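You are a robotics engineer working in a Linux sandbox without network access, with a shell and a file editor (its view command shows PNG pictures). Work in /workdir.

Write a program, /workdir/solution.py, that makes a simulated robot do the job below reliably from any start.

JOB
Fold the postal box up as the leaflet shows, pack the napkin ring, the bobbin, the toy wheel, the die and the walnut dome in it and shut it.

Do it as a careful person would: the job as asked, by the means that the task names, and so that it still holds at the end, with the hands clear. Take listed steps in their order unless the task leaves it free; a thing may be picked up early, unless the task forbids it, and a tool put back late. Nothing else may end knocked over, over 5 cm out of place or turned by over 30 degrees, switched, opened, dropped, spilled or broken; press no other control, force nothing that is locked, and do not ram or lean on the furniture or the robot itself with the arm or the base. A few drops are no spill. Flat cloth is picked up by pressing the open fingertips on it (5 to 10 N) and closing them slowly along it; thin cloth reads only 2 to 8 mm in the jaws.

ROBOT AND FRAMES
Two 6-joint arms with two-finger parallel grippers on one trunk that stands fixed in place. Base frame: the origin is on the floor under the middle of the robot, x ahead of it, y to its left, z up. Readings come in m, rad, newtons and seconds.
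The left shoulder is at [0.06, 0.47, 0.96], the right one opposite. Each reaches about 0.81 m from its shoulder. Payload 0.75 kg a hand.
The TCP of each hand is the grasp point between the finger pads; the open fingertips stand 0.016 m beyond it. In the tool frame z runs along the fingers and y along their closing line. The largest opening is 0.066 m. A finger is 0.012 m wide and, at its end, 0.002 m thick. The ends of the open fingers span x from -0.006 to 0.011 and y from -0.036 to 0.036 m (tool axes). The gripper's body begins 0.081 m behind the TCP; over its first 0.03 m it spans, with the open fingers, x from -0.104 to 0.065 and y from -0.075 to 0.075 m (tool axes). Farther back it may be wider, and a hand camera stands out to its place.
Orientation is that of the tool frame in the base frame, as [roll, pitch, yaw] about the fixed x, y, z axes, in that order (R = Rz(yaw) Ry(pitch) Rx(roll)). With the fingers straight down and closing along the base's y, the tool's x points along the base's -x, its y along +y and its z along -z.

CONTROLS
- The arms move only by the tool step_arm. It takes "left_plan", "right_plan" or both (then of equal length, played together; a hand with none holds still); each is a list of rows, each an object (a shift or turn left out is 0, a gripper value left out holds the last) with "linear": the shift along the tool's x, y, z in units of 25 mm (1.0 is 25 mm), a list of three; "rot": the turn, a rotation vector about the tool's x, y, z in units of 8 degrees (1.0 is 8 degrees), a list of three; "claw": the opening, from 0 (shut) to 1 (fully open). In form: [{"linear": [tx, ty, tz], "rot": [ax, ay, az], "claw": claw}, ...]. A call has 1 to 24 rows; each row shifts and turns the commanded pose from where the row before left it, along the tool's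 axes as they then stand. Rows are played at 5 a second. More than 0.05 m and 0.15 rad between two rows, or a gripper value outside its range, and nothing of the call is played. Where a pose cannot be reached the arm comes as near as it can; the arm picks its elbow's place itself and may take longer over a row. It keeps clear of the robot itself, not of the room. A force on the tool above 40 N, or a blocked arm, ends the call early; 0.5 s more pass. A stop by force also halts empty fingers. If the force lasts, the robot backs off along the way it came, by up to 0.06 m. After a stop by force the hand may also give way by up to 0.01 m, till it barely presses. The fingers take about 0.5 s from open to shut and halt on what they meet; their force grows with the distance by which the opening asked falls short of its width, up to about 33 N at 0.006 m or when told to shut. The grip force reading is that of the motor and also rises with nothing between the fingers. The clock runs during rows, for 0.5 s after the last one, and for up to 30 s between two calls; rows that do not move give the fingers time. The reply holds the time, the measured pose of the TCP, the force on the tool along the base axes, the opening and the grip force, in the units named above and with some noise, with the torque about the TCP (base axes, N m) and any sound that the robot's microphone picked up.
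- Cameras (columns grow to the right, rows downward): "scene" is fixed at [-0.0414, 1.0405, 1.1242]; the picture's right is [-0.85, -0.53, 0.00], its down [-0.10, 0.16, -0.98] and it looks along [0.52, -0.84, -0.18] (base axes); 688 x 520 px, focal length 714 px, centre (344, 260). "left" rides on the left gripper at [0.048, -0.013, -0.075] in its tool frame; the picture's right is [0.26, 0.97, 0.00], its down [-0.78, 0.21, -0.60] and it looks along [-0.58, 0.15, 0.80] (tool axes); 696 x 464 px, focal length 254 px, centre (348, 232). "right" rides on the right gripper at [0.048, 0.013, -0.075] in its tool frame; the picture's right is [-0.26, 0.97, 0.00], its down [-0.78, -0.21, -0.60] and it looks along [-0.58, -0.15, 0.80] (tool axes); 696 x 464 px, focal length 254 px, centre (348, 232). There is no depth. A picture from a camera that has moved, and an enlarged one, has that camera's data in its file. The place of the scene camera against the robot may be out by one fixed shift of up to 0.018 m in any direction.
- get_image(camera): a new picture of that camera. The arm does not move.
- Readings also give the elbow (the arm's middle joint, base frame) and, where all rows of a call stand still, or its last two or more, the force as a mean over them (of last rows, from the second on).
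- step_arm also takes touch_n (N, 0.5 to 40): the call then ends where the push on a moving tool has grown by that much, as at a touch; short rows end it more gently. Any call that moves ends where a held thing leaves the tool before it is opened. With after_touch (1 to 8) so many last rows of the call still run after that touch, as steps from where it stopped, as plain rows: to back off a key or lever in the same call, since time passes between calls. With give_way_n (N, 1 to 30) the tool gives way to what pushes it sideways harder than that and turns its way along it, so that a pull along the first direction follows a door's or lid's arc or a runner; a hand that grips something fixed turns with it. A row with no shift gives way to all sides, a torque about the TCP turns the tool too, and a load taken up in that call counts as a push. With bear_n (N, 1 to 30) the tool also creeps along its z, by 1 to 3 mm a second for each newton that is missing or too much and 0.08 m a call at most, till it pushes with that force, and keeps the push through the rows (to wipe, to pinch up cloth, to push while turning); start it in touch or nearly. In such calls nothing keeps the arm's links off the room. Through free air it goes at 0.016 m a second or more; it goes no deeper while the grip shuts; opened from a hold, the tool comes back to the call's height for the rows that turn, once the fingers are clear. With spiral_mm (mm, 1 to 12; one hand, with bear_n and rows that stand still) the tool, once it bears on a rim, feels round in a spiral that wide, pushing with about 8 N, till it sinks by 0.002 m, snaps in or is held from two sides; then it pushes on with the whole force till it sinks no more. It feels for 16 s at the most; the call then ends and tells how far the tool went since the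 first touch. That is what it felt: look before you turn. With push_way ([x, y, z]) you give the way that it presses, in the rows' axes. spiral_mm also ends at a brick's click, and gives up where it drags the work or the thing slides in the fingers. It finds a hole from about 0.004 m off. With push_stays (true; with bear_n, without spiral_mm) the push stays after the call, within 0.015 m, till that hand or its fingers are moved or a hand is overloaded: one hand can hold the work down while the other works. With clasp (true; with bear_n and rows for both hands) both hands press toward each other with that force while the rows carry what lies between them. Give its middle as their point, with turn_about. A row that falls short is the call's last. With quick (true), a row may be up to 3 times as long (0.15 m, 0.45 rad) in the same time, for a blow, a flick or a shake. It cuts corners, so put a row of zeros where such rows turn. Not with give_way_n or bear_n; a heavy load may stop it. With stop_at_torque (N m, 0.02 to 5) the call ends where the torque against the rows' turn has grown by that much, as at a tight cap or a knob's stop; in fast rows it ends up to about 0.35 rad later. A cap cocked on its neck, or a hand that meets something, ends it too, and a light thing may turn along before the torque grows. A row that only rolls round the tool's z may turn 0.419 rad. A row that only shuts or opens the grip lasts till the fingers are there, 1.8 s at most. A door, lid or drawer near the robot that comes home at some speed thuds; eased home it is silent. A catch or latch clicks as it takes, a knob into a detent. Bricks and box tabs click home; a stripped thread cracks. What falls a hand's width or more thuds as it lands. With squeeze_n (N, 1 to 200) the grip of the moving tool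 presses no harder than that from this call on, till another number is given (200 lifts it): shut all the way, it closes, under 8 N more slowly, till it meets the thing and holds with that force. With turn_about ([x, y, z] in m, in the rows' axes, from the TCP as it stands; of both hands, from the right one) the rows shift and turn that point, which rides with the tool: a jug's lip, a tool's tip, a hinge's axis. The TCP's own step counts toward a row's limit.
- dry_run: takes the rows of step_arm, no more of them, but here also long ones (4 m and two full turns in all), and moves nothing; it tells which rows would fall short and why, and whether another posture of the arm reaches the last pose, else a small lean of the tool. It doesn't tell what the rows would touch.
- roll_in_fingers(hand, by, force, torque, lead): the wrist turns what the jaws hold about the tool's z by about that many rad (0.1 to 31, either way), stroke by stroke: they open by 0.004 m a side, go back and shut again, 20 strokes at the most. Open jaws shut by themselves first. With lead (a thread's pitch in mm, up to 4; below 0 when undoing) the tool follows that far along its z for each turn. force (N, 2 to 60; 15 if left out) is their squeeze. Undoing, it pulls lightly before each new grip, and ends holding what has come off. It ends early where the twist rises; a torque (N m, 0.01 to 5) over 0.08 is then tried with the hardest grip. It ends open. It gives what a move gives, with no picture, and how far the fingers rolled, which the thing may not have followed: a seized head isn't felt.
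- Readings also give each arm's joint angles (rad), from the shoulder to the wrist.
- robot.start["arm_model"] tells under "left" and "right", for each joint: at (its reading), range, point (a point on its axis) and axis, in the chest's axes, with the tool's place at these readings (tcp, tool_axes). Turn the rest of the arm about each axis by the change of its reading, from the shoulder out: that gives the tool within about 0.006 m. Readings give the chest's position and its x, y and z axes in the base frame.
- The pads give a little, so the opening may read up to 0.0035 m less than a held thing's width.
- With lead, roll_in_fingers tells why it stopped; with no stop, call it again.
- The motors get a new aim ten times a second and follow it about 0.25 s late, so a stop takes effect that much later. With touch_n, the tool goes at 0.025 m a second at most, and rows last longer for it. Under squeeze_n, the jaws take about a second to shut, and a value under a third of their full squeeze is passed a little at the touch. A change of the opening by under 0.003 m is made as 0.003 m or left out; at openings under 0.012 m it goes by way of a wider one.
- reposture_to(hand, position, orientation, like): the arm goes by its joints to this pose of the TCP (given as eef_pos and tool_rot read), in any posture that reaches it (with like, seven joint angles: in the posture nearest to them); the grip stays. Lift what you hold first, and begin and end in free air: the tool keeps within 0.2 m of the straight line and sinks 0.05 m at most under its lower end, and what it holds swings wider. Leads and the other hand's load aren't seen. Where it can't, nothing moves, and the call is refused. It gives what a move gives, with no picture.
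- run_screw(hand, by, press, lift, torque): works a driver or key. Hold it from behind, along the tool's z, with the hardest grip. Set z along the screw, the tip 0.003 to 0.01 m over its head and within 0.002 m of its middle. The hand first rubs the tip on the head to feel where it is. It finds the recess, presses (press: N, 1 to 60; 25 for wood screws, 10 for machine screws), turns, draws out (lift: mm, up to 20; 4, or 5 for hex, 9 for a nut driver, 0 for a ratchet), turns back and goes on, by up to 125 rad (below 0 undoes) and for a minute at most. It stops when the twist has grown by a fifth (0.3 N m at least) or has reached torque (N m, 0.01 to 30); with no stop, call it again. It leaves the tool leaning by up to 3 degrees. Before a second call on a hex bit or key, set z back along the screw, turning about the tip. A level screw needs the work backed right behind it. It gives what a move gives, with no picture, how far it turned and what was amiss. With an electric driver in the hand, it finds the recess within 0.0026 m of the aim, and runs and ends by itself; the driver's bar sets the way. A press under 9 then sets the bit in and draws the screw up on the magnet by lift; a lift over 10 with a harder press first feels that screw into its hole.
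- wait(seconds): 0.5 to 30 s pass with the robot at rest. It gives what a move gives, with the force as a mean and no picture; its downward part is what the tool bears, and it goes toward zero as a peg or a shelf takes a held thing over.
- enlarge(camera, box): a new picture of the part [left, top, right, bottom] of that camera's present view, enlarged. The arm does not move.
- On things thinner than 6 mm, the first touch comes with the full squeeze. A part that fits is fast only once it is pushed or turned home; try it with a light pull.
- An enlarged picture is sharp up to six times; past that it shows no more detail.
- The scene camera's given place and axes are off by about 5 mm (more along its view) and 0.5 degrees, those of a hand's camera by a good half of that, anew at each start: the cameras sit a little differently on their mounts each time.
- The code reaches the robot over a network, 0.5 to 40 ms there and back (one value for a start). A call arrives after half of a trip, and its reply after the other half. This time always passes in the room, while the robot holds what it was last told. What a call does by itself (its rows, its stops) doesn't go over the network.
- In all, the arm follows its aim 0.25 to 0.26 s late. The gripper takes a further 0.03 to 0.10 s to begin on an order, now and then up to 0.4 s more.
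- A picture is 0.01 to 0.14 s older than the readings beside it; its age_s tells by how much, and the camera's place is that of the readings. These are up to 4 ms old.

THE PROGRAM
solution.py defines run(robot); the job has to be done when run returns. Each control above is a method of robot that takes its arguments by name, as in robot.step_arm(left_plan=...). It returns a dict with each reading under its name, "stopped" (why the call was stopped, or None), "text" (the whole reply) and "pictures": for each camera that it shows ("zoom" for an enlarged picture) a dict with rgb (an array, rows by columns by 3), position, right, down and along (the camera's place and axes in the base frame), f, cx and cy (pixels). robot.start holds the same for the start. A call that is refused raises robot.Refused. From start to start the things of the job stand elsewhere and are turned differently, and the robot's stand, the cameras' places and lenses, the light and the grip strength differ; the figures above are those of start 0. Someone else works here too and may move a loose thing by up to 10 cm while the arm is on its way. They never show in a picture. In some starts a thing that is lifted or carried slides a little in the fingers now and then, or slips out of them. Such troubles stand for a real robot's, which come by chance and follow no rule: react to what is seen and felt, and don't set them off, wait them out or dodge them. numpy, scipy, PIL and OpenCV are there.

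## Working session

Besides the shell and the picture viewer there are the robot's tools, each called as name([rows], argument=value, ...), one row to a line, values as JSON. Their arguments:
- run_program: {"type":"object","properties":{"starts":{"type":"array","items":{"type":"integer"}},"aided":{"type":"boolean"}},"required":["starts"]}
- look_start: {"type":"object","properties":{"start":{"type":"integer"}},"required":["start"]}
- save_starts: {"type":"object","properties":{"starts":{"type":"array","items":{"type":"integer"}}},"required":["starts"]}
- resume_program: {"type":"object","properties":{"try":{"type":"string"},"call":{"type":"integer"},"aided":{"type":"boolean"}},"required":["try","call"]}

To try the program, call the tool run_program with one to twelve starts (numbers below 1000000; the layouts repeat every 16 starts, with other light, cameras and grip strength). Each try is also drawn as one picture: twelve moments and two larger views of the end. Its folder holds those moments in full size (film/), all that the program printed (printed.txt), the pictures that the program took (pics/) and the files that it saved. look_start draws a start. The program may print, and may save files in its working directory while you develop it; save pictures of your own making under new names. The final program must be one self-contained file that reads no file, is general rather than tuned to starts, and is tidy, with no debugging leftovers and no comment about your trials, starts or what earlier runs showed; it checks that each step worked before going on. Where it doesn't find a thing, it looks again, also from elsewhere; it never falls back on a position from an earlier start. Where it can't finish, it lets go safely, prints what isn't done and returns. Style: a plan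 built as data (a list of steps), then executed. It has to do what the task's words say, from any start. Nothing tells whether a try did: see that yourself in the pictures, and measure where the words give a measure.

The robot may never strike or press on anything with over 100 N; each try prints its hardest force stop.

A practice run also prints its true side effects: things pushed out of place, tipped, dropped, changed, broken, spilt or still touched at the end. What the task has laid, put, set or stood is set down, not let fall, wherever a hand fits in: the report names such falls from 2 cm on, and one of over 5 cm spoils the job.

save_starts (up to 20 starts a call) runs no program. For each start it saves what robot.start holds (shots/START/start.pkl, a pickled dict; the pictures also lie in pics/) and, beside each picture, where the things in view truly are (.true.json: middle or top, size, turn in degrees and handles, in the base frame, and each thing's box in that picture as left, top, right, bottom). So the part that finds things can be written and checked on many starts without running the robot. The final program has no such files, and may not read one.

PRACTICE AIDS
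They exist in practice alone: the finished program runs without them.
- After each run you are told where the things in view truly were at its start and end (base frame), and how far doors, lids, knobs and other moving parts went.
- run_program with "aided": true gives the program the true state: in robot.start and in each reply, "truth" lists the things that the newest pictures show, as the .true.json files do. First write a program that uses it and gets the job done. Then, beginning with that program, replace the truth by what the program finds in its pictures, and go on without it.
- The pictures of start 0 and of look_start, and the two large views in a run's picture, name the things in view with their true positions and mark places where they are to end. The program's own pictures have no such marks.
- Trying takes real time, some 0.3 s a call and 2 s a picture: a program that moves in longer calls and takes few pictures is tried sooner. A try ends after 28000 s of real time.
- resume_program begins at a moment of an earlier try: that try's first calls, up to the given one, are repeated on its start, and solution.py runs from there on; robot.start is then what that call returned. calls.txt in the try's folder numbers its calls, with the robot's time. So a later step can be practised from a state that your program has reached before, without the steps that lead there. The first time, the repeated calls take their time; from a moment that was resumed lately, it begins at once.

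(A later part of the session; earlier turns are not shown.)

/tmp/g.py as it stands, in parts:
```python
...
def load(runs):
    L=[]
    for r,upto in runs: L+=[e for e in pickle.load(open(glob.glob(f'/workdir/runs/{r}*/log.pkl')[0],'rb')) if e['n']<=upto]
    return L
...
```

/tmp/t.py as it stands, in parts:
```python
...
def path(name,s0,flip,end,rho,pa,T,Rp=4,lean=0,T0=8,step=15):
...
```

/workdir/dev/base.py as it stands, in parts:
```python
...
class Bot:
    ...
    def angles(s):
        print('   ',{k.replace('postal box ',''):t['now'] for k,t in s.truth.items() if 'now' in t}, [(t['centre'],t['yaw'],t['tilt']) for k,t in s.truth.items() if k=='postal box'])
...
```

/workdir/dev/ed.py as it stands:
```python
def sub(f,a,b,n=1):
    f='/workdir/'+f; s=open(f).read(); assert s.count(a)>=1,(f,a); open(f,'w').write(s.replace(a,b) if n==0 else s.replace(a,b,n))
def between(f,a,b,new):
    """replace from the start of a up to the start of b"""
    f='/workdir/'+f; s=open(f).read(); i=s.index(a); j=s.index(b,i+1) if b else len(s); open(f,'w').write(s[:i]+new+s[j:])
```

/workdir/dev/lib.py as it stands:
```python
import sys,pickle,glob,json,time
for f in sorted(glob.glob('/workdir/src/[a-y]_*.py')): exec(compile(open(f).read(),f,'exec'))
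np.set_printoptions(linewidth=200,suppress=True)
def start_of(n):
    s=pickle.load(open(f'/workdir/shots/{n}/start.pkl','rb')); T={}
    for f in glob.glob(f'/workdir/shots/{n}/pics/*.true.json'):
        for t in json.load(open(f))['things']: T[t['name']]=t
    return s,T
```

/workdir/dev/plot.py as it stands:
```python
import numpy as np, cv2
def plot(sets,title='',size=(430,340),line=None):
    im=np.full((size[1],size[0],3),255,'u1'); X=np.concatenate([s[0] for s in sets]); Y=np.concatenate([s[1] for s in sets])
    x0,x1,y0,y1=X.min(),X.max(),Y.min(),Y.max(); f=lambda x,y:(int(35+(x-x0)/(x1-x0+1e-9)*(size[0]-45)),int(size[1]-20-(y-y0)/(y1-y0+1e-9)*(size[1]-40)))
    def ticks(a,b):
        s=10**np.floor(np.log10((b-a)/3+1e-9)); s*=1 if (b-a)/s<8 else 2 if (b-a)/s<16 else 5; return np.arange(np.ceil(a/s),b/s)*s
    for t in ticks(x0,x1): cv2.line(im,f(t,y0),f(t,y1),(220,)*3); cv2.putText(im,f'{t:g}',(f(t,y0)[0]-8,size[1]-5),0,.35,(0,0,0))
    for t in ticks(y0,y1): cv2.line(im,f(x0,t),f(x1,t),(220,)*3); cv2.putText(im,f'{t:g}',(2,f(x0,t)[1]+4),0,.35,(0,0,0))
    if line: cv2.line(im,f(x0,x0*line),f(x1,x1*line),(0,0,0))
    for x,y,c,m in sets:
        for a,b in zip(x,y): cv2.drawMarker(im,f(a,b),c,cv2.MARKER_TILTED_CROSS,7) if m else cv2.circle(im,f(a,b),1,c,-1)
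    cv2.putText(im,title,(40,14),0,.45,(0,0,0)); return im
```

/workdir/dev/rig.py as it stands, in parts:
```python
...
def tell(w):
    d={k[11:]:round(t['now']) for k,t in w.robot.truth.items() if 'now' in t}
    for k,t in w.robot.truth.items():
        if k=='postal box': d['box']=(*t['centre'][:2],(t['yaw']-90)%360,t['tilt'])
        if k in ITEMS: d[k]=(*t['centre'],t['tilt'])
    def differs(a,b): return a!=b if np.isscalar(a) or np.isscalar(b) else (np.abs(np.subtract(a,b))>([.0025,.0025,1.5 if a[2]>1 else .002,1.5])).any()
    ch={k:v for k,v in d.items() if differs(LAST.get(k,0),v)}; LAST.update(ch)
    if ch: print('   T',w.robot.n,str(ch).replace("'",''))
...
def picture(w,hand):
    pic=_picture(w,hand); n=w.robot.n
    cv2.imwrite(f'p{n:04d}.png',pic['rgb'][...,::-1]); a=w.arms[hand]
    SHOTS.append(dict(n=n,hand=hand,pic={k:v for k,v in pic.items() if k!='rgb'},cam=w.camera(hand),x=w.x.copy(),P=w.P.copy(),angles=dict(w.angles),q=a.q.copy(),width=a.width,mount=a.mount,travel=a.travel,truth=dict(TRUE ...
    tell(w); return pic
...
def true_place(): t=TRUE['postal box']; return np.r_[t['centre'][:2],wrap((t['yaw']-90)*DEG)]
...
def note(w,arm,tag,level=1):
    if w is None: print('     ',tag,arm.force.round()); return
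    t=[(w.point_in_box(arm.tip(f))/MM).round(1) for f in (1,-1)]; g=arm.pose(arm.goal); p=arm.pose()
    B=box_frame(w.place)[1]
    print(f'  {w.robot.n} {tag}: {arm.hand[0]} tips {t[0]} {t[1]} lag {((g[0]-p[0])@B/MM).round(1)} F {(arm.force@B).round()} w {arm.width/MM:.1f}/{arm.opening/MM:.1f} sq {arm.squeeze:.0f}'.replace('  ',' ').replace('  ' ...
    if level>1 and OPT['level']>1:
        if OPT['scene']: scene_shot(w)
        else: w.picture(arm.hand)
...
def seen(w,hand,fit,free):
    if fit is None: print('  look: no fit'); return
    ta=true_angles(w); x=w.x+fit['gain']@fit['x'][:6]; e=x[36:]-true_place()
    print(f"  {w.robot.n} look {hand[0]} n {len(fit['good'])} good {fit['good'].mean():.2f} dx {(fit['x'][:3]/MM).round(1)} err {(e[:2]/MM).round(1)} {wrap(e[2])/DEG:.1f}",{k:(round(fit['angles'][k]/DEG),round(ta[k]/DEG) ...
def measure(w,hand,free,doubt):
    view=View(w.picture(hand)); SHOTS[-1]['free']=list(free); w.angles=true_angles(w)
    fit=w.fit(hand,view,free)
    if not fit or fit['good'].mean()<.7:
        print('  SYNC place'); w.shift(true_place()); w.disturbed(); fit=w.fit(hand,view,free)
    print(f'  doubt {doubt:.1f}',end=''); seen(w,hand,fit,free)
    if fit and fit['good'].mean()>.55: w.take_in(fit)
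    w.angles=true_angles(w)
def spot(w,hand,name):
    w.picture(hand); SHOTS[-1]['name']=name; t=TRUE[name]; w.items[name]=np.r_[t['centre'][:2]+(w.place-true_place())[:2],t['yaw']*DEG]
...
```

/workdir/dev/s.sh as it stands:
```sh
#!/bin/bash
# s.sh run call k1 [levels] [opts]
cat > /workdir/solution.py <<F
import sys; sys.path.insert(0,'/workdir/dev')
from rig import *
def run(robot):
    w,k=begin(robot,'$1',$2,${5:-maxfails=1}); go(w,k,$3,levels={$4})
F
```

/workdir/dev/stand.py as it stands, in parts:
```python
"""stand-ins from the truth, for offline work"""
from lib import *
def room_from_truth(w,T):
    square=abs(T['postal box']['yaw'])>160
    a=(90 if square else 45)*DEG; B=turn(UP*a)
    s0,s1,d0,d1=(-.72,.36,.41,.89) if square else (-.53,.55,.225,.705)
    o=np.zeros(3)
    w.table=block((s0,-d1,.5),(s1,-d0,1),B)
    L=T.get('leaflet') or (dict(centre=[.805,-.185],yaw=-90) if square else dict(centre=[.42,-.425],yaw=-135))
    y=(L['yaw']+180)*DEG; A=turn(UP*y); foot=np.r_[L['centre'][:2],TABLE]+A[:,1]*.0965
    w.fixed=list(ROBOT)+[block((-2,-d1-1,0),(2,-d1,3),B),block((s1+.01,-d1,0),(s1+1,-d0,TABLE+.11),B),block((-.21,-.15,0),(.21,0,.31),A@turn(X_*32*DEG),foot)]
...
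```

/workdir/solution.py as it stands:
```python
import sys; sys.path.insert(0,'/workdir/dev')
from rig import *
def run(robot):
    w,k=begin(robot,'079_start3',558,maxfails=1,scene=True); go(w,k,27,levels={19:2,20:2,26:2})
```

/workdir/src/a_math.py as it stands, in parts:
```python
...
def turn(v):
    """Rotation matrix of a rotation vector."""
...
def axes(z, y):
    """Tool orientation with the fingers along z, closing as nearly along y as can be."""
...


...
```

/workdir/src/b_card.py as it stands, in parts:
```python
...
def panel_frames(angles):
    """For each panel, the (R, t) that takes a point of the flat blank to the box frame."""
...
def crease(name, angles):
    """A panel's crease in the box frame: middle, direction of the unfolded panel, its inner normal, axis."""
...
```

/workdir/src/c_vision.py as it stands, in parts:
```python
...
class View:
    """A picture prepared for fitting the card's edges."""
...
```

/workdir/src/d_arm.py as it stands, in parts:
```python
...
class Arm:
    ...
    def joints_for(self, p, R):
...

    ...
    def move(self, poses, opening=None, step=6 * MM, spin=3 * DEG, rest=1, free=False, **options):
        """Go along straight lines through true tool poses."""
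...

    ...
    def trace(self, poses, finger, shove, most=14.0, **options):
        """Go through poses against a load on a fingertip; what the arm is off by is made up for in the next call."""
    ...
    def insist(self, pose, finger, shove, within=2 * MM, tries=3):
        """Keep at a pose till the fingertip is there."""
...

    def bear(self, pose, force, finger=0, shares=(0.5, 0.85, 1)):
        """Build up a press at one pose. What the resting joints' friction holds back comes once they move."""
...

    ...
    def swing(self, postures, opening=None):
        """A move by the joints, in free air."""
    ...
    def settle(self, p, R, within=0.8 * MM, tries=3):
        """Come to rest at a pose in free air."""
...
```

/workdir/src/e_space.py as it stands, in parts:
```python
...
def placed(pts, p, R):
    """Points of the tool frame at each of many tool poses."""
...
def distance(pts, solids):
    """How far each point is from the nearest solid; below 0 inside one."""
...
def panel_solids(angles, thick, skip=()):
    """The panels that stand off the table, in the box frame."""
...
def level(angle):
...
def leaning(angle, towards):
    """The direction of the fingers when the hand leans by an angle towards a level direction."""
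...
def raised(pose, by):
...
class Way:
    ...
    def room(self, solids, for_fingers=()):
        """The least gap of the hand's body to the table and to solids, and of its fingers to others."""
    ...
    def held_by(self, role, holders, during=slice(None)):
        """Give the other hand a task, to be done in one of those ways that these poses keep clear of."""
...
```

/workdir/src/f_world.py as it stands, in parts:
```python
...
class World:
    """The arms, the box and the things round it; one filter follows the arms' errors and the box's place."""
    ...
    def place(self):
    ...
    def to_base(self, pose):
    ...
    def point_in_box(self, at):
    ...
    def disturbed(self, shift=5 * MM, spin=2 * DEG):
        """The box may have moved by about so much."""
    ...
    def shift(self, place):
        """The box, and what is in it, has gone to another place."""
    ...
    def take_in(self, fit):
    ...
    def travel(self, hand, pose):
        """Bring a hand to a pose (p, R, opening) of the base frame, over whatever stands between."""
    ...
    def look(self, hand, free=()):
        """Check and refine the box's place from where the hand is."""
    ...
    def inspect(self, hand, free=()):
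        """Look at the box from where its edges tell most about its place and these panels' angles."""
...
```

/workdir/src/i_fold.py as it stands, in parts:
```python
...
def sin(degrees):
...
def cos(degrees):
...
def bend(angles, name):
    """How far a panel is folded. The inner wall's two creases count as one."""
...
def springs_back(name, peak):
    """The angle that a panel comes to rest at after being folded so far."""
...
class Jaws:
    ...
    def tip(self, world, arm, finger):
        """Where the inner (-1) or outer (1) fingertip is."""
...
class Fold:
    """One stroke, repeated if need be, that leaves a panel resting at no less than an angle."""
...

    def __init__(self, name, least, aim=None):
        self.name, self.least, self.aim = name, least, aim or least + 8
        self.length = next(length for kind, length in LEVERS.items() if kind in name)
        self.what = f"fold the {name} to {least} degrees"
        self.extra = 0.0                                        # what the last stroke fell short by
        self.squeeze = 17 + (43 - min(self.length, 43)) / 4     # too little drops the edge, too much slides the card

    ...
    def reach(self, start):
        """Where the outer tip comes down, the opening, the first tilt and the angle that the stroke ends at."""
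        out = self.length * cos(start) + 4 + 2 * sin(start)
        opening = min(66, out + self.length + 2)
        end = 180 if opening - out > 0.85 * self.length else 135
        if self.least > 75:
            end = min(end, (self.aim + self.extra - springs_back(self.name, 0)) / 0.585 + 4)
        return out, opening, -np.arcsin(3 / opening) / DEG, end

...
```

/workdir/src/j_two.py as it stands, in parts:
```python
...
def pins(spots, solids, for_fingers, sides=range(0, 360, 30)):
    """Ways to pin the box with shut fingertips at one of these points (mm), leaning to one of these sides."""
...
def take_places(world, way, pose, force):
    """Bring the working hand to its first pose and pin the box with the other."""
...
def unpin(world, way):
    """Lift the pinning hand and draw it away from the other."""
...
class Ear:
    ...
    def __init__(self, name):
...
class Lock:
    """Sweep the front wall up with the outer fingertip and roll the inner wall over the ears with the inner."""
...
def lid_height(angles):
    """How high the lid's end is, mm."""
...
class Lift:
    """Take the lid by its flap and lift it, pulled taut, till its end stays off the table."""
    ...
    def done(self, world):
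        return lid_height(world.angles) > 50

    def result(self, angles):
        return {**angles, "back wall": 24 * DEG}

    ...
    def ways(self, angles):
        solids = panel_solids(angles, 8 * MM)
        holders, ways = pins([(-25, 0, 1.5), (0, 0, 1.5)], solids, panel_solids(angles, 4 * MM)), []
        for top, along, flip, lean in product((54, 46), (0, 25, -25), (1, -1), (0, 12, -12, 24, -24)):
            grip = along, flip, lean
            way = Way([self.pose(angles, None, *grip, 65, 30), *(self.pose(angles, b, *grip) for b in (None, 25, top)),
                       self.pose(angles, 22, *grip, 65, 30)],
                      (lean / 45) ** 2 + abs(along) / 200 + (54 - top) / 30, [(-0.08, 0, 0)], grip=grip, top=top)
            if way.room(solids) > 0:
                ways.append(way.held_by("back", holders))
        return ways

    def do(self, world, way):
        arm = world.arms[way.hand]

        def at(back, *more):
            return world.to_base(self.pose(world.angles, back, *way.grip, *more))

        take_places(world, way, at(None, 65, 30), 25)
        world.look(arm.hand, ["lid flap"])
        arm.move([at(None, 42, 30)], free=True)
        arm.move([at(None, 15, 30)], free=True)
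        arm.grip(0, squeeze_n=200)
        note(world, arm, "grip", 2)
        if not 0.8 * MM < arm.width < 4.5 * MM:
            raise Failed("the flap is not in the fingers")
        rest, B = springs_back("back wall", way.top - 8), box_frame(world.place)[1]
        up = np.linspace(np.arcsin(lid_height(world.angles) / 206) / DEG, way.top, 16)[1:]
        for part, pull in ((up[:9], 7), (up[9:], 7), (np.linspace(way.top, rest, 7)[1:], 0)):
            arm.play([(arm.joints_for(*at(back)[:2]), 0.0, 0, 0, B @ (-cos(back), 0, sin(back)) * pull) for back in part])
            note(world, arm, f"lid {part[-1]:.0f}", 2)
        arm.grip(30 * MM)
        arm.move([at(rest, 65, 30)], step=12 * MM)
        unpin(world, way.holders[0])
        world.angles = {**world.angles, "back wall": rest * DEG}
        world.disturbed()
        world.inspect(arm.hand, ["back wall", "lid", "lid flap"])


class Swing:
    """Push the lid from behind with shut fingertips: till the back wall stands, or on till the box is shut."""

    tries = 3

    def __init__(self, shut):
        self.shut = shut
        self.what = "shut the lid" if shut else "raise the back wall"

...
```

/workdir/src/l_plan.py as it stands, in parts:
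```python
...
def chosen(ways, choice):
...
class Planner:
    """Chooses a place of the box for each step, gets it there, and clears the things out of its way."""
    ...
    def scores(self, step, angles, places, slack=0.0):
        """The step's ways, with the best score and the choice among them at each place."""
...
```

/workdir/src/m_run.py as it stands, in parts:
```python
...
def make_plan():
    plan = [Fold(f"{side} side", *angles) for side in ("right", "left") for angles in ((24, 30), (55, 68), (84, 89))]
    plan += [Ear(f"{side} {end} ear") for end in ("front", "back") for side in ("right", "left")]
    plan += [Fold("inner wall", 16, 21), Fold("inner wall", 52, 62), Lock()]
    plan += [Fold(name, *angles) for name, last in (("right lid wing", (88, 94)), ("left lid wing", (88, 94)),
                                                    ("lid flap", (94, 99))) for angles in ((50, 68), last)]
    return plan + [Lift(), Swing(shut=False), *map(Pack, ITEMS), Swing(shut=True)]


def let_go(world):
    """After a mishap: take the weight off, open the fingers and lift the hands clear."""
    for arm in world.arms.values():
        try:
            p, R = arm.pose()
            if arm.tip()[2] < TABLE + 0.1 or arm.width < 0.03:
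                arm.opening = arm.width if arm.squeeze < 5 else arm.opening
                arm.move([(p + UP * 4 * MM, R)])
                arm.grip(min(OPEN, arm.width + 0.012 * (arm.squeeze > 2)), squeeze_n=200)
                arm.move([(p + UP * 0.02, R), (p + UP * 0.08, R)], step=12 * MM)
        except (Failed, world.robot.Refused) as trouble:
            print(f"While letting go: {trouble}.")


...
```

View /tmp/m.png

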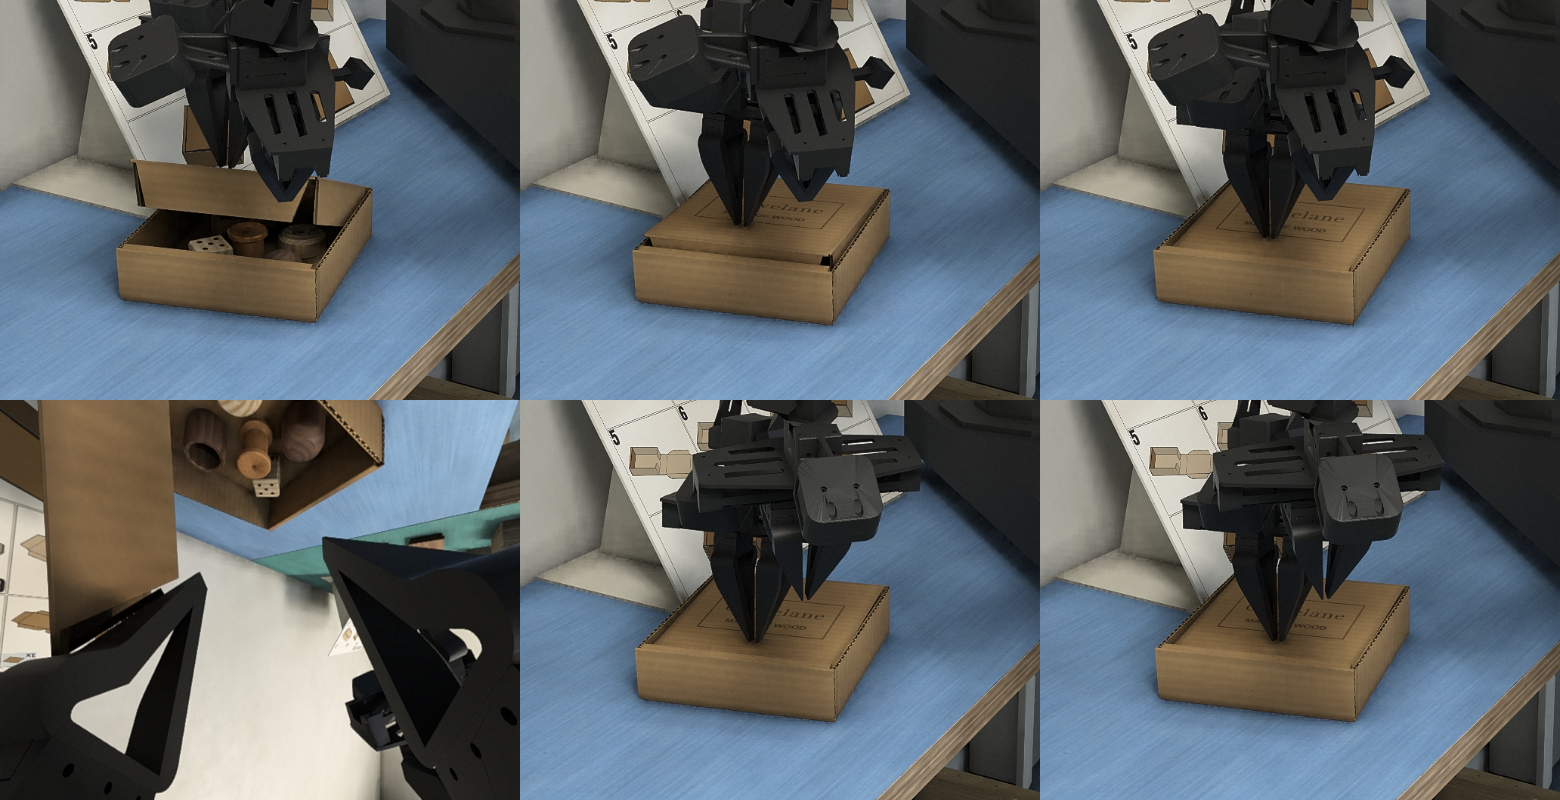

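```bash
cd /workdir; cat src/e_space.py; cat /tmp/t6.py; cat dev/dry.py
```

```text
# ---------------------------------------------------------------- room for the arms
# A solid is (centre, axes, half sizes, radius of its upright corners).

HAND_BLOCKS = [((-20, 20), (-75, 75), (88, 125)),               # x, y and distance from the fingertips, mm: rail,
               ((20, 65), (-25, 25), (88, 125)),                # hand camera,
               ((-75, -20), (-35, 35), (100, 130)),             # bracket,
               ((-120, -75), (-30, 30), (110, 155)),            # its end
               ((-35, 35), (-35, 35), (125, 216))]              # and wrist


def block(low, high, R=np.eye(3), origin=np.zeros(3), corner=0.0):
    low, high = np.array(low, float), np.array(high, float)
    return origin + R @ (low + high) / 2, R, np.abs(high - low) / 2, corner


def hand_points(step):
    grids = [np.meshgrid(*[np.linspace(a, b, int(np.ceil((b - a) / step)) + 1) for a, b in spans])
             for spans in HAND_BLOCKS]
    return (np.vstack([np.stack(g, -1).reshape(-1, 3) for g in grids]) * [1, 1, -1] + [0, 0, 16]) * MM


BODY, CORNERS = hand_points(22), hand_points(76)
FINGERS = np.array([(x, s * y, 16 - h) for s in (1, -1) for h in range(0, 89, 8)
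                    for x in (max(-21, -2 - 0.36 * h), 2.7, min(18, 7.6 + 0.2 * h))
                    for y in (0.1 * h + 0.01, min(25, 2.7 + 0.43 * h))]) * MM
FINGER_CORNERS = [72 * s + 6 * h + k for s in (0, 1) for h in (0, 2, 4, 6, 8, 11) for k in (1, 5)]
ROBOT = [block((-0.3, -0.61, 0.78), (0.178, 0.61, 0.84))]
ROBOT += [block((-0.03, y - 0.09, 0.84), (0.15, y + 0.09, 0.93), corner=0.09) for y in (0.47, -0.47)]


def placed(pts, p, R):
    """Points of the tool frame at each of many tool poses."""
    return p[..., None, :] + pts @ np.swapaxes(R, -1, -2)


def fingers_at(p, R, opening):
    return placed(FINGERS + np.sign(FINGERS) * Y_ * np.asarray(opening)[..., None, None] / 2, p, R)


def distance(pts, solids):
    """How far each point is from the nearest solid; below 0 inside one."""
    flat = np.ascontiguousarray(pts.reshape(-1, 3).T, "f4")
    least = np.ones(flat.shape[1], "f4")
    for centre, R, half, corner in solids:
        edge = np.float32(half - [corner, corner, 0])[:, None]
        x, y, z = np.abs(np.float32(R.T) @ flat - np.float32(centre @ R)[:, None]) - edge
        across = np.maximum(x, y)
        if corner:
            across = np.hypot(np.maximum(x, 0), np.maximum(y, 0)) + np.minimum(across, 0) - corner
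        least = np.minimum(least, np.maximum(across, z))
    return least.reshape(pts.shape[:-1])


def hand_solids(p, R, opening):
    fingers = ((-21, 18), (-opening / MM / 2 - 22, opening / MM / 2 + 22), (30, 88))
    tips = ((-12, 13), (-opening / MM / 2 - 12, opening / MM / 2 + 12), (0, 30))
    return [block(*((np.array(spans).T * [1, 1, -1] + [0, 0, 16]) * MM), R, p)
            for spans in [*HAND_BLOCKS, fingers, tips]]


def panel_solids(angles, thick, skip=()):
    """The panels that stand off the table, in the box frame."""
    solids = []
    for name, (R, t) in panel_frames(angles).items():
        poly = PANELS[name]["poly"]
        if name not in skip and (poly @ R[2, :2] + t[2]).max() > 6 * MM:
            solids.append(block((*poly.min(0), -thick), (*poly.max(0), thick), R, t))
    return solids


def link_points(hand, q, p, R):
    """Points along the middle of the forearm and the upper arm."""
    waist, lift = q[..., 0] * (-1 if hand == "left" else 1), q[..., 1]
    out = 0.06 * np.cos(lift) + 0.3 * np.sin(lift)
    elbow = np.stack([out * np.cos(waist), out * np.sin(waist), 0.3 * np.cos(lift) - 0.06 * np.sin(lift)], -1)
    wrist = p - 0.2 * R[..., 2] - shoulder(hand)
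    pts = [elbow + (wrist - elbow) * t for t in np.linspace(0, 1, 7)] + [elbow * 0.8, elbow * 0.6]
    return shoulder(hand) + np.stack(pts, -2)


def joint_margin(q):
    """How far a run of postures stays from the joints' ends and from where the arm is straight, rad."""
    low, high = np.array([-2.9, -1.6, 0.42, -2.9, 0.22, -2.95]), np.array([2.9, 1.15, 2.9, 2.9, 2.1, 2.95])
    margin = (np.minimum(q - low, high - q) * [1, 2, 1, 1, 1, 1]).min((-1, -2))
    leap = np.abs(np.diff(q, axis=-2)).max((-1, -2), initial=0)
    return np.where(leap < 2.2, np.nan_to_num(margin, nan=-1), -1)


def tool_at(at, along, closing, finger=0, opening=0.0):
    """The pose (p, R, opening) that puts a fingertip, or the point between the tips, at a place."""
    R = axes(np.array(along, float), np.array(closing, float))
    return np.array(at, float) - R @ (TIP + Y_ * finger * opening / 2), R, opening


def level(angle):
    return np.array([np.cos(angle), np.sin(angle), 0.0])


def leaning(angle, towards):
    """The direction of the fingers when the hand leans by an angle towards a level direction."""
    return -UP * np.cos(angle) - towards * np.sin(angle)


def raised(pose, by):
    return (pose[0] + UP * by, *pose[1:])


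class Way:
    """One way to do a step: the poses that the hand passes (box frame), its cost and its own figures."""

    def __init__(self, poses, cost, support=(), **figures):
        self.cost = cost
        self.support = np.array(support, float).reshape(-1, 3)  # points that need the table under them
        self.p, self.R, self.opening = (np.array(part) for part in zip(*poses))
        self.role = None                                        # which hand it is for: "left", "front" and so on
        self.helpers = []                                       # for each task of the other hand: its ways, and which suit
        self.body = placed(BODY, self.p, self.R)
        self.fingers = fingers_at(self.p, self.R, self.opening)
        self.outline = np.vstack([*placed(CORNERS, self.p, self.R), *self.fingers[:, FINGER_CORNERS]])
        self.last = np.vstack([self.body[-1, ::3], self.fingers[-1, FINGER_CORNERS]])
        self.__dict__.update(figures)

    def pose(self, k):
        return self.p[k], self.R[k], self.opening[k]

    def room(self, solids, for_fingers=()):
        """The least gap of the hand's body to the table and to solids, and of its fingers to others."""
        return min(self.body[..., 2].min() - 8 * MM, distance(self.body, solids).min(),
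                   distance(self.fingers, for_fingers).min())

    def held_by(self, role, holders, during=slice(None)):
        """Give the other hand a task, to be done in one of those ways that these poses keep clear of."""
        mine = [solid for k in np.arange(len(self.p))[during] for solid in hand_solids(*self.pose(k))]
        theirs = np.array([holder.last for holder in holders])
        near = cKDTree(self.p[during] - 0.1 * self.R[during, :, 2]).query(theirs[:, ::4])[0].min(1) < 0.19
        near[near] = distance(theirs[near], mine).min(1, initial=1) < 12 * MM
        self.role, self.helpers = role, [*self.helpers, (holders, np.flatnonzero(~near))]
        return self
import sys,pickle,time; sys.path.insert(0,'/workdir/dev')
from lib import *
class R: pass
d,arms,last,true,k=pickle.load(open('/workdir/runs/071_start3/mark489.pkl','rb'))
w=World.__new__(World); w.__dict__.update(d)
P=Planner(w); t=time.time(); s=Lock()
ways,score,choice=P.scores(s,w.angles,np.vstack([w.place,P.places]),0.5) if 0 else (None,None,None)
ways=s.ways(w.angles); print(len(ways),time.time()-t,sum(len(x.helpers[1][1])>0 for x in ways))
pl=np.vstack([w.place,P.places]); sc,ch=best_ways(ways,pl,w,w.fixed); print(time.time()-t,(sc>.3).sum(),len(sc))
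for i in (0,sc.argmax()):
    y=chosen(ways,ch[i]); print(pl[i],sc[i],y.hand,y.jaws.at,y.jaws.flip,y.jaws.lean,y.tilt,[(h.p[1].round(3),h.R[1].T.round(2).tolist(),h.cost) for h in y.holders])
w.arms={}
for k,(h,a) in enumerate(arms.items()):
    A=Arm.__new__(Arm); A.__dict__.update(a); A.errors=w.x[18*k:18*k+18]; w.arms[h]=A
y=chosen(ways,ch[0]); A=w.arms['left']; B=w.arms['right']
A.q=A.goal=A.joints_for(*w.to_base(y.pose(0))[:2]); A.width=.066
for h in y.holders:
  for k in (0,1):
    p,R,o=w.to_base(h.pose(k)); print(w.gaps('right',p[None],R[None],.066),w.gaps('right',p[None],R[None],.004),B.joints_for(p,R).round(2))
p,R=B.pose(); print(w.gaps('right',p[None],R[None],.066),B.q.round(2),w.to_box((p,R))[0],y.p[0])
"""the planner on a layout without the robot: python dev/dry.py start..."""
import sys; sys.path.insert(0,'/workdir/dev')
from stand import *
import lib, traceback
from plot import *
V=int(os.environ.get('V',0)) if (os:=__import__('os')) else 0
EV=[]; SNAP=[]
def sd(w,p): return (np.array(p[:2])@w.table[1][:2,:2]*[1,-1]).round(2)
def snap(w,tag): SNAP.append((tag,w.place.copy(),dict(w.angles),{k:v.copy() for k,v in {**w.items,**w.packed}.items()}))
def carry(w,name,to,slot=None):
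    floor=TABLE+2*HALF*(slot is not None); c=transport(w,name,picks(w,name),to,floor)
    if c is None: raise Failed('no hand can bring '+name)
    at=w.items[name]; w.items[name]=np.r_[to[:2],c[4]]
    if slot is not None: w.packed[name]=w.items.pop(name)
    EV.append(('P' if slot is not None else 'p')+name[0]+f'{c[1][0].upper()}{abs(c[2])}:{c[0]:.1f}'); V and print('   carry',name,sd(w,at),'->',sd(w,to),c[1],c[2],round(c[0],2)); snap(w,'carry '+name); return c[1]
def slide(self,way,arm,end):
    w=self.world; EV.append(f'D{np.linalg.norm((end-w.place)[:2])*100:.0f}'); V and print('   drag',sd(w,w.place),'->',sd(w,end),round(end[2]/DEG),arm.hand)
    w.shift(end+RNG.normal(size=3)*[.005,.005,.025]); snap(w,'drag')
lib.carry=carry; Planner.slide=slide; lib.report=lambda w,r:None
def run(n):
    global RNG; RNG=np.random.default_rng(n); EV.clear(); SNAP.clear(); t0=time.time()
    w=offline(n); P=Planner(w); plan=make_plan(); snap(w,'start'); low=[]
    try:
        for k,s in enumerate(plan):
            way=P.prepare(plan[k:]); sc=best_ways(P.ways(s,w.angles),w.place[None],w,w.fixed)[0][0]; low.append((round(sc,2),k))
            V and print(k,s.what,way.hand,sd(w,w.place),round(w.place[2]/DEG),round(sc,2))
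            EV.append(str(k)) if EV[-1:] and not EV[-1].isdigit() else 0
            if isinstance(s,Pack): s.do(w,way,P)
            w.angles=s.result(w.angles); w.shift(w.place+RNG.normal(size=3)*[.002,.002,.01])
    except Failed as e: EV.append('FAILED '+s.what+': '+str(e)); snap(w,'failed')
    print(n,f'{time.time()-t0:.0f}s',' '.join(EV),'low',[(float(a),b) for a,b in sorted(low)[:3]],flush=True)
    return w
def draw(w,name):
    tiles=[]; B=w.table[1][:2,:2]
    def px(p): s,d=(np.atleast_2d(p)[:,:2]@B*[1,-1]).T; c=w.table[0][:2]@B*[1,-1]; return np.c_[190-(s-c[0])*300,100-(d-c[1])*300].round().astype('i4')
    for tag,pl,ang,items in SNAP[:20]:
        im=np.full((230,380,3),255,'u1')
        for c,R,h,_ in [w.table]+w.fixed:
            cv2.polylines(im,[cv2.convexHull(px(c+np.array(list(product((1,-1),repeat=3)))*h@R.T))],True,(150,150,150))
        t,Bb=box_frame(pl)
        for k,(R,at) in panel_frames(ang).items(): cv2.polylines(im,[px((PANELS[k]['poly']@R[:,:2].T+at)@Bb.T+t)],True,(40,100,160))
        for k,at in items.items(): cv2.circle(im,tuple(map(int,px(at)[0])),6,(0,0,200)); cv2.putText(im,k[0],tuple(map(int,px(at)[0]+(-4,4))),0,.35,(0,0,0))
        cv2.putText(im,tag,(3,12),0,.4,(0,0,0)); tiles.append(im)
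    tiles+=[tiles[0]*0]*(-len(tiles)%4); cv2.imwrite(name,np.vstack([np.hstack(tiles[i:i+4]) for i in range(0,len(tiles),4)]))
if __name__=='__main__':
    for n in map(int,sys.argv[1:]): draw(run(n),f'/tmp/dry{n}.png')
```

```bash
cd /workdir; cat > /tmp/e.py <<'E'
import sys; sys.path.insert(0,'/workdir/dev')
from ed import *
between('src/j_two.py','class Swing',None,'''class Raise:
    """Push the lid from behind with shut fingertips till the back wall stands."""

    tries = 3
    what = "raise the back wall"

    def done(self, world):
        return lid_height(world.angles) > 120

    def result(self, angles):
        return {**angles, "back wall": 44 * DEG, "lid": 0.0}

    @staticmethod
    def pose(back, lid, flip, side, lean, off=0.0):
        """The pose that holds the lid at these angles, or stays so many mm behind it."""
        E, t = panel_frames({"back wall": back * DEG, "lid": lid * DEG})["lid"]
        slope, inset = min(lean - (11.5 if flip < 0 else 20), 90 - back - lid), np.interp(back + lid, (100, 140), (28, 95))
        at = E @ (-292.4, 0, -1.5) * MM + t + (inset * np.array([sin(slope), 0, -cos(slope)]) - off * X_) * MM
        R = turn(X_ * side * DEG) @ axes(leaning(lean * DEG, -X_), flip * Y_)
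        return at - R @ (TIP - X_ * flip * 4.8 * MM), R, 6 * MM

    @staticmethod
    def course(angles):
        """The back wall's and the lid's angles along the way."""
        back, lid = bend(angles, "back wall"), bend(angles, "lid")
        return np.linspace((back, lid), (88, max(lid, 11) + 10 * (lid > 20)), int((88 - back) / 5) + 2)

    def swings(self, angles, course, leans):
        """The hand's figures, poses and cost for each way to push the lid along a course."""
        for hand in product((1, -1), (0, 15, -15, 28, -28), leans):
            first = self.pose(*course[0], *hand, 15)
            poses = [raised(first, 0.05), first, *(self.pose(*step, *hand) for step in course[::-4][::-1])]
            yield hand, poses, (hand[1] / 55) ** 2 + (hand[2] < leans[0]) * 0.15 + (hand[0] > 0) * 0.1

    @staticmethod
    def passed(angles, course):
        return [solid for back, lid in course[::-4]
                for solid in panel_solids({**angles, "back wall": back * DEG, "lid": lid * DEG}, 10 * MM)]

    def ways(self, angles):
        course, solids = self.course(angles), panel_solids(angles, 6 * MM)
        holders = pins([(0, 0, 1.5), (25, 0, 1.5)], self.passed(angles, course), panel_solids(angles, 4 * MM))
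        ways = [Way(poses, cost, [(-0.08, 0, 0), (0.08, 0, 0)], figures=hand)
                for hand, poses, cost in self.swings(angles, course, (34, 24))]
        return [way.held_by("back", holders) for way in ways if way.room(solids) > 0]

    def push(self, world, way):
        """Pin the box and push the lid along its course. Gives the hand's poses as a function, and the last angles."""
        arm = world.arms[way.hand]

        def at(step, off=0.0):
            return world.to_base(self.pose(*step, *way.figures, off))

        take_places(world, way, raised(at(self.course(world.angles)[0], 15), 0.05), 22)
        world.look(arm.hand, ["back wall", "lid"])
        course = self.course(world.angles)
        arm.move([at(course[0], 15)], step=10 * MM, free=True)
        for part in np.array_split(course, 2):
            arm.move([at(step) for step in part], step=16 * MM, rest=0)
            note(world, arm, f"swing {part[-1].round()}", 2)
        return at, course[-1]

    def do(self, world, way):
        arm, (at, last) = world.arms[way.hand], self.push(world, way)
        back = np.linspace(last, (42, 0), 9)[1:]
        arm.move([at(step) for step in back] + [at(back[-1], 15), raised(at(back[-1], 15), 0.05)], step=20 * MM)
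        unpin(world, way.holders[0])
        world.angles = self.result(world.angles)
        world.disturbed()
        world.inspect(arm.hand, ["back wall", "lid"])


class Shut(Raise):
    """Lay the lid over, brace the box from behind, and tuck the flap in. Its spring is what holds the lid."""

    what = "shut the lid"
    LEVEL = np.linspace((88, 48), (88, 70), 6)[1:]              # the lid's way on once the box is no longer pinned

    def done(self, world):
        return lid_height(world.angles) < 52

    def result(self, angles):
        return {**angles, **dict.fromkeys(["back wall", "lid", "lid flap"], 90 * DEG)}

    @staticmethod
    def course(angles):
        rising = Raise.course(angles)
        return np.vstack([rising, np.linspace(rising[-1], (88, 48), 8)[1:]]) if rising[-1, 1] < 44 else rising

    @staticmethod
    def bracing(flip, side, behind=0.0, up=0.0):
        """One fingertip on the table and the other at the back wall."""
        R = turn(X_ * side * DEG) @ axes(leaning(32 * DEG, -X_), flip * np.array([cos(32), 0, sin(32)]))
        at = np.array([-138.5 - behind, 0, up - 1.5 + 4.8 * abs(sin(side))]) * MM
        at[1] -= 0.056 * flip * R[1, 1]
        return at - R @ (TIP - Y_ * flip * 0.028), R, 0.056

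    @staticmethod
    def tucking(flip, lean, slope, beyond, off=0.0):
        """One fingertip on the lid, which has this slope, and the other before the flap, so far beyond its crease."""
        E, t = panel_frames({"back wall": 88 * DEG, "lid": (92 - slope) * DEG})["lid"]
        R = axes(E @ (20, 0, 48), flip * E @ (-48, 0, 20)) @ turn(Y_ * lean * DEG)
        return E @ (-268.4 - beyond, 0, 8.5 - off - 4.8 * abs(sin(lean))) * MM + t - R @ TIP, R, 0.052

    def ways(self, angles):
        course, solids, ways = self.course(angles), panel_solids(angles, 6 * MM), []
        holders = pins([(83.2, v, 44.5) for v in (0, 35, -35)], self.passed(angles, course),
                       panel_solids(angles, 4 * MM, Lock.WALLS + NAMES[1:7]))
        tuckers = [Way([self.tucking(*hand, *at) for at in ((22, 30, 45), (0, 20), (9, -5), (17, -5))],
                       (hand[1] / 55) ** 2, [(0.08, 0, 0)], figures=hand)
                   for hand in product((1, -1), range(-30, 31, 10))]
        for (hand, poses, cost), flip in product(self.swings(angles, course, (32,)), (1, -1)):
            n, brace = len(poses), (flip, hand[1] * 0.7)
            poses = [*poses, self.pose(*self.LEVEL[-1], *hand), self.bracing(*brace, 15, 50), self.bracing(*brace)]
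            way = Way(poses, cost, [(-0.14, 0, 0), (0.08, 0, 0)], figures=hand, brace=brace)
            if way.room(solids) > 0:
                ways.append(way.held_by("back", holders, slice(n)).held_by("back", tuckers, slice(n, None)))
        return ways

    def do(self, world, way):
        arm, (holder, tucker) = world.arms[way.hand], way.holders

        def tucking(*figures):
            return world.to_base(self.tucking(*tucker.figures, *figures))

        at, last = self.push(world, way)
        unpin(world, holder)
        arm.move([at(step) for step in self.LEVEL if step[1] > last[1]], step=6 * MM)
        note(world, arm, "level", 2)
        world.angles = {**world.angles, "back wall": 88 * DEG, "lid": 70 * DEG}
        world.disturbed(3 * MM, DEG)
        world.travel(tucker.hand, tucking(22, 30, 45))
        world.look(tucker.hand, ["lid", "lid flap"])
        arm.other.move([tucking(22, 30, 15)], step=10 * MM, free=True)
        arm.other.move([tucking(22, 30), tucking(17, 29)], step=4 * MM)
        note(world, arm.other, "on lid", 2)
        world.angles["lid"] = 75 * DEG
        self.brace(world, arm, way)
        self.tuck(world, arm.other, tucking, tucker.figures[0])
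        p, R = arm.pose()
        arm.move([(p + UP * 0.006, R), (p + UP * 0.07 - level(world.place[2]) * 0.03, R)], step=12 * MM)
        p, R = arm.other.pose()
        arm.other.move([(p + UP * 0.02, R)], step=3 * MM)
        note(world, arm.other, "off", 2)
        arm.other.move([(p + UP * 0.05 + level(world.place[2]) * 0.02, R)], step=8 * MM)
        world.angles = self.result(world.angles)
        world.disturbed()
        world.inspect(tucker.hand, ["back wall", "lid"])

    def brace(self, world, arm, way):
        def at(*figures):
            return world.to_base(self.bracing(*way.brace, *figures))

        (p, R), forwards = arm.pose(arm.goal), level(world.place[2])
        arm.move([(p + UP * 0.015 - forwards * 0.008, R), (p + UP * 0.03 - forwards * 0.07, R)], step=12 * MM)
        arm.swing(arm.joints_for(*at(15, 50)[:2]), 0.056)
        arm.move([at(12, 7)], step=10 * MM, free=True)
        arm.settle(*at(2, 6)[:2], tries=1)
        arm.move([at()], step=3 * MM, rest=0)
        arm.bear(at(), 24, -way.brace[0])
        note(world, arm, "braced", 2)
        world.shift(world.place + forwards * (world.point_in_box(arm.tip(way.brace[0]))[0] + 0.0895))

    @staticmethod
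    def tuck(world, arm, at, finger):
        back = -level(world.place[2])
        for beyond, force in (((24, 18, 13), 1), ((9, 5), 4), ((1, -2), 6), ((-5,), 7)):
            arm.trace([at(17, b) for b in beyond], finger, back * force - UP * 1.5, most=9)
            note(world, arm, f"tuck {beyond[-1]}")
        arm.insist(at(17, -5), finger, back * 7 - UP * 1.5)
        note(world, arm, "tucked", 2)
        for slopes in ((15, 13, 11), (9,)):
            arm.trace([at(slope, -5) for slope in slopes], finger, back * 7 - UP * 1.5, most=9)
        arm.insist(at(9, -5), finger, back * 7 - UP * 1.5)
        note(world, arm, "entered", 2)
        arm.trim = np.zeros(6)
        for beyond, force in (((-2, 2), 3), ((9, 16, 22), 0)):
            arm.trace([at(9, b) for b in beyond], finger, back * force - UP * 2, most=4)
        note(world, arm, "clear", 2)
        for slopes in ((7, 5, 3), (1, -1)):
            arm.trace([at(slope, 22) for slope in slopes], -finger, -UP * 4, most=6)
        arm.insist(at(-1, 22), -finger, -UP * 4)
        note(world, arm, "home", 2)
''')
sub('src/j_two.py','lid_height(world.angles) > 50','lid_height(world.angles) > 32')
sub('src/j_two.py','"back wall": 24 * DEG}','"back wall": 18 * DEG}')
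sub('src/j_two.py','product((54, 46), (0, 25','product((60, 50), (0, 25')
sub('src/j_two.py','(54 - top) / 30','(60 - top) / 40')
sub('src/j_two.py','springs_back("back wall", way.top - 8)','springs_back("back wall", way.top - 12)')
between('src/m_run.py','    plan += [Fold(name','\n\ndef let_go','''    plan += [Fold(f"{side} lid wing", *angles) for side in ("right", "left") for angles in ((50, 68), (88, 94))]
    plan += [Fold("lid flap", 25, 38), Fold("lid flap", 50, 56, exact=True)]
    return plan + [Lift(), Raise(), *map(Pack, ITEMS), Shut()]
''')
sub('src/i_fold.py','''    def __init__(self, name, least, aim=None):
        self.name, self.least, self.aim = name, least, aim or least + 8''','''    def __init__(self, name, least, aim, exact=False):
        self.name, self.least, self.aim, self.exact = name, least, aim, exact''')
sub('src/i_fold.py','        if self.least > 75:\n','        if self.exact:\n')
sub('src/m_run.py','for angles in ((24, 30), (55, 68), (84, 89))','for angles in ((24, 30), (55, 68), (84, 89, True))')
sub('src/m_run.py','((50, 68), (88, 94))','((50, 68), (88, 94, True))')
sub('src/m_run.py','Fold("lid flap", 25, 38)','Fold("lid flap", 25, 54, True)')
sub('src/m_run.py','exact=True','True')
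E
python /tmp/e.py; grep -n "def result" -A2 src/i_fold.py; cat > /tmp/t7.py <<'E'
import sys,pickle,time; sys.path.insert(0,'/workdir/dev')
from lib import *
d,arms,last,true,k=pickle.load(open('/workdir/runs/083_start3/mark931.pkl','rb'))
w=World.__new__(World); w.__dict__.update(d)
P=Planner(w); pl=np.vstack([w.place,P.places]); B=w.table[1]
w.angles['lid flap']=56*DEG
for s,b in ((Lift(),0),(Raise(),18),(Shut(),44)):
    t=time.time(); w.angles['back wall']=b*DEG; w.angles['lid']=0
    ways,sc,ch=P.scores(s,w.angles,pl); print(s.what,len(ways),[np.mean([len(x.helpers[n][1]) for x in ways]) for n in range(len(ways[0].helpers))],round(time.time()-t,1),(sc>.3).sum(),len(sc))
    for i in np.argsort(-sc)[[0,10,30]]:
        y=chosen(ways,ch[i]); print('  ',(pl[i,:2]@B[:2,:2]*[1,-1]).round(3),round(pl[i,2]/DEG),sc[i].round(2),y.hand,getattr(y,'figures',None),getattr(y,'brace',None),getattr(y.holders[-1],'figures',None))
for flip in (1,-1):
  print([round(distance(placed(BODY,*s.pose(*c,flip,0,32)[:2]),panel_solids({**w.angles,'back wall':c[0]*DEG,'lid':c[1]*DEG},HALF)).min()/MM) for c in np.vstack([s.course(w.angles),s.LEVEL])])
  for side in (0,15):
    p,R,o=s.bracing(flip,side); print([((p+R@(TIP+Y_*f*o/2))/MM).round(1) for f in (flip,-flip)])
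for a in ((17,29),(17,-5),(9,-5),(-1,22)):
    p,R,o=s.tucking(1,0,*a); print(a,[((p+R@(TIP+Y_*f*o/2))/MM).round(1) for f in (1,-1)])
E
python /tmp/t7.py
```

```text
112:    def result(self, angles):
113-        return bent(angles, self.name, max(self.aim, bend(angles, self.name)))
114-
lift the lid 60 [np.float64(297.6666666666667)] 0.8 93 857
   [0.35  0.361] 46 0.87 right None None None
   [0.39  0.373] 46 0.79 right None None None
   [0.41  0.349] 54 0.68 right None None None
raise the back wall 20 [np.float64(64.0)] 0.6 145 857
   [0.35  0.361] 54 1.18 right (-1, 15, 34) None None
   [0.39  0.337] 54 1.18 right (-1, 15, 34) None None
   [0.37  0.373] 54 1.03 right (-1, 15, 34) None NoneTraceback (most recent call last):
  File "/tmp/t7.py", line 9, in <module>
    ways,sc,ch=P.scores(s,w.angles,pl); print(s.what,len(ways),[np.mean([len(x.helpers[n][1]) for x in ways]) for n in range(len(ways[0].helpers))],round(time.time()-t,1),(sc>.3).sum(),len(sc))
                                                                                                                                 ~~~~^^^
IndexError: list index out of range
```

```bash
cd /workdir; python - <<'E'
import sys; sys.path.insert(0,'/workdir/dev')
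from ed import *
sub('src/j_two.py','course, solids, ways = self.course(angles), panel_solids(angles, 6 * MM), []','course, solids, ways = self.course(angles), panel_solids(self.result(angles), 6 * MM), []')
E
python /tmp/t7.py | tail -n +9
```

```text
shut the lid 20 [np.float64(86.0), np.float64(4.4)] 0.9 178 857
   [0.37  0.361] 66 1.04 right (1, 15, 32) (-1, 10.5) (1, -20)
   [0.37  0.385] 66 1.01 right (1, 0, 32) (-1, 0.0) (1, -30)
   [0.35  0.349] 46 0.92 right (-1, 28, 32) (1, 19.599999999999998) (1, -20)
[34, 36, 44, 41, 49, 50, 52, 48, 50, 50, 49, 52, 48, 53, 54, 57, 66, 71, 77, 74, 69, 64]
[array([-91. ,   0. ,  28.2]), array([-138.5,    0. ,   -1.5])]
[array([-91. ,  -0. ,  28.4]), array([-138.5,    7.7,   -0.3])]
[24, 30, 30, 34, 37, 43, 50, 49, 51, 48, 45, 44, 43, 46, 46, 56, 70, 76, 80, 75, 71, 66]
[array([-91. ,   0. ,  28.2]), array([-138.5,    0. ,   -1.5])]
[array([-91. ,  -0. ,  28.4]), array([-138.5,    7.7,   -0.3])]
(17, 29) [array([100.6,   0. ,  81.4]), array([48.9,  0. , 86.5])]
(17, -5) [array([68.1,  0. , 71.5]), array([16.4,  0. , 76.6])]
(9, -5) [array([70.5,  0. , 49.5]), array([20. ,  0. , 61.7])]
(-1, 22) [array([96.2,  0. , 21.4]), array([48.6,  0. , 42.2])]
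```

```bash
cd /workdir; python - <<'E'
import sys; sys.path.insert(0,'/workdir/dev')
from ed import *
sub('src/j_two.py','((22, 30, 45), (0, 20), (9, -5), (17, -5))','((22, 30, 45), (17, -5), (9, -5), (0, 20), (17, 29))')
between('dev/rig.py','def measure','def spot','''def fresh_angles(w,free):
    fresh=dict(w.robot.truth)
    for cam in ('scene','left','right'):
        if all('postal box '+k in fresh for k in free): break
        w.robot.get_image(camera=cam); fresh.update(w.robot.truth)
    SHOTS[-1]['truth']=dict(TRUE); SHOTS[-1]['shown']=list(fresh); tell(w)
    if any('postal box '+k not in fresh for k in free): print('  NO TRUTH for some of',free)
    return {**w.angles,**{k[11:]:t['now']*DEG for k,t in fresh.items() if 'now' in t and k[11:] in PANELS}}
def measure(w,hand,free,doubt):
    view=View(w.picture(hand)); SHOTS[-1]['free']=list(free); w.angles=ta=fresh_angles(w,free)
    fit=w.fit(hand,view,free)
    if not fit or fit['good'].mean()<.7:
        print('  SYNC place'); w.shift(true_place()); w.disturbed(); fit=w.fit(hand,view,free)
    print(f'  doubt {doubt:.1f}',end=''); seen(w,hand,fit,free)
    if fit and fit['good'].mean()>.55: w.take_in(fit)
    w.angles=ta
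''')
E
python /tmp/t7.py | sed -n 9,12p;  dev/s.sh 079_start3 558 27 '19:2,20:2,26:2' 'maxfails=1,scene=True'
```

```text
shut the lid 20 [np.float64(86.0), np.float64(14.0)] 1.0 205 857
   [0.37  0.349] 66 1.04 right (-1, 0, 32) (1, 0.0) (1, -20)
   [0.35  0.337] 46 1.04 right (-1, -28, 32) (-1, -19.599999999999998) (1, -20)
   [0.19  0.385] 66 1.01 right (-1, 0, 32) (-1, 0.0) (1, -30)
```

resume_program(try="079_start3", call=558, aided=true)

```text
start 3: the program ran to its end; ended at 1548 s after 306 calls; force stops 1, the hardest at 40 N; side effects: none; picture: runs/084_start3/film.png
truly, at the start (base frame, m): postal box middle [0.255, -0.203, 0.741], turned 140.0 degrees; napkin ring middle [0.468, 0.046, 0.754], turned -119.0 degrees; postal box inside top [0.254, -0.204, 0.743], turned 140.0 degrees; bobbin middle [0.523, 0.001, 0.756], turned -124.0 degrees; toy wheel middle [0.474, -0.061, 0.75], turned -117.0 degrees; die middle [0.605, -0.07, 0.755], turned -96.0 degrees; walnut dome middle [0.562, -0.12, 0.754], turned -128.0 degrees; leaflet middle [0.421, -0.423, 0.873], turned -136.0 degrees; postal box left side middle [0.334, -0.269, 0.741], turned to 0.0 degrees (shut 90.0, open 0.0); postal box left back ear middle [0.265, -0.352, 0.741], turned to 0.0 degrees (shut 90.0, open 0.0); postal box left front ear middle [0.405, -0.184, 0.741], turned to -0.0 degrees (shut 90.0, open 0.0); postal box right front ear middle [0.247, -0.052, 0.741], turned to -0.0 degrees (shut 90.0, open 0.0); postal box inner wall middle [0.356, -0.082, 0.741], turned to 0.0 degrees (shut 90.0, open 0.0); postal box wall top middle [0.34, -0.101, 0.741], turned to 0.0 degrees (shut 90.0, open 0.0); postal box back wall middle [0.185, -0.286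, 0.741], turned to -0.0 degrees (shut 90.0, open 0.0); postal box left lid wing middle [0.189, -0.427, 0.741], turned to 0.0 degrees (shut 90.0, open 0.0)
truly, at the end (base frame, m): postal box middle [0.504, 0.036, 0.741], turned 135.0 degrees; napkin ring middle [0.563, -0.117, 0.754], turned -164.0 degrees; postal box inside top [0.502, 0.035, 0.743], turned 135.0 degrees; bobbin middle [0.684, -0.182, 0.756], turned 161.0 degrees; toy wheel middle [0.578, -0.185, 0.75], turned -132.0 degrees; die middle [0.605, -0.07, 0.755], turned -96.0 degrees; walnut dome middle [0.627, -0.126, 0.754], turned -129.0 degrees; postal box wall top middle [0.562, 0.096, 0.785], turned to 80.2 degrees (shut 90.0, open 0.0); postal box right front ear middle [0.523, 0.134, 0.764], turned to 89.5 degrees (shut 90.0, open 0.0); postal box inner wall middle [0.559, 0.093, 0.764], turned to 98.7 degrees (shut 90.0, open 0.0); postal box front wall middle [0.564, 0.098, 0.763], turned to 89.4 degrees (shut 90.0, open 0.0); postal box right side middle [0.445, 0.094, 0.763], turned to 88.5 degrees (shut 90.0, open 0.0); postal box left side middle [0.562, -0.021, 0.763], turned to 88.6 degrees (shut 90.0, open 0.0); postal box right back ear middle [0.401, 0.015, 0.763], turned to 80.9 degrees (shut 90.0, open 0.0); postal box left back ear middle [0.484, -0.066, 0.763], turned to 82.6 degrees (shut 90.0, open 0.0); postal box left lid wing middle [0.408, -0.167, 0.771], turned to 98.2 degrees (shut 90.0, open 0.0)
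truly, parts that move: postal box left side turns from 90 (shut) to 0 (open) degrees: 0 at the start, 0 to 88.8 on the way, 88.6 at the end; postal box left back ear turns from 90 (shut) to 0 (open) degrees: 0 at the start, 0 to 85.7 on the way, 82.6 at the end; postal box left front ear turns from 90 (shut) to 0 (open) degrees: -0 at the start, -0 to 89.5 on the way, 89.5 at the end; postal box right front ear turns from 90 (shut) to 0 (open) degrees: -0 at the start, -0 to 89.9 on the way, 89.5 at the end; postal box inner wall turns from 90 (shut) to 0 (open) degrees: 0 at the start, 0 to 98.7 on the way, 98.7 at the end; postal box wall top turns from 90 (shut) to 0 (open) degrees: 0 at the start, 0 to 80.8 on the way, 80.2 at the end; postal box back wall turns from 90 (shut) to 0 (open) degrees: -0 at the start, -0.4 to 51.6 on the way, 7.5 at the end; postal box left lid wing turns from 90 (shut) to 0 (open) degrees: 0 at the start, 0 to 172 on the way, 98.2 at the end
```

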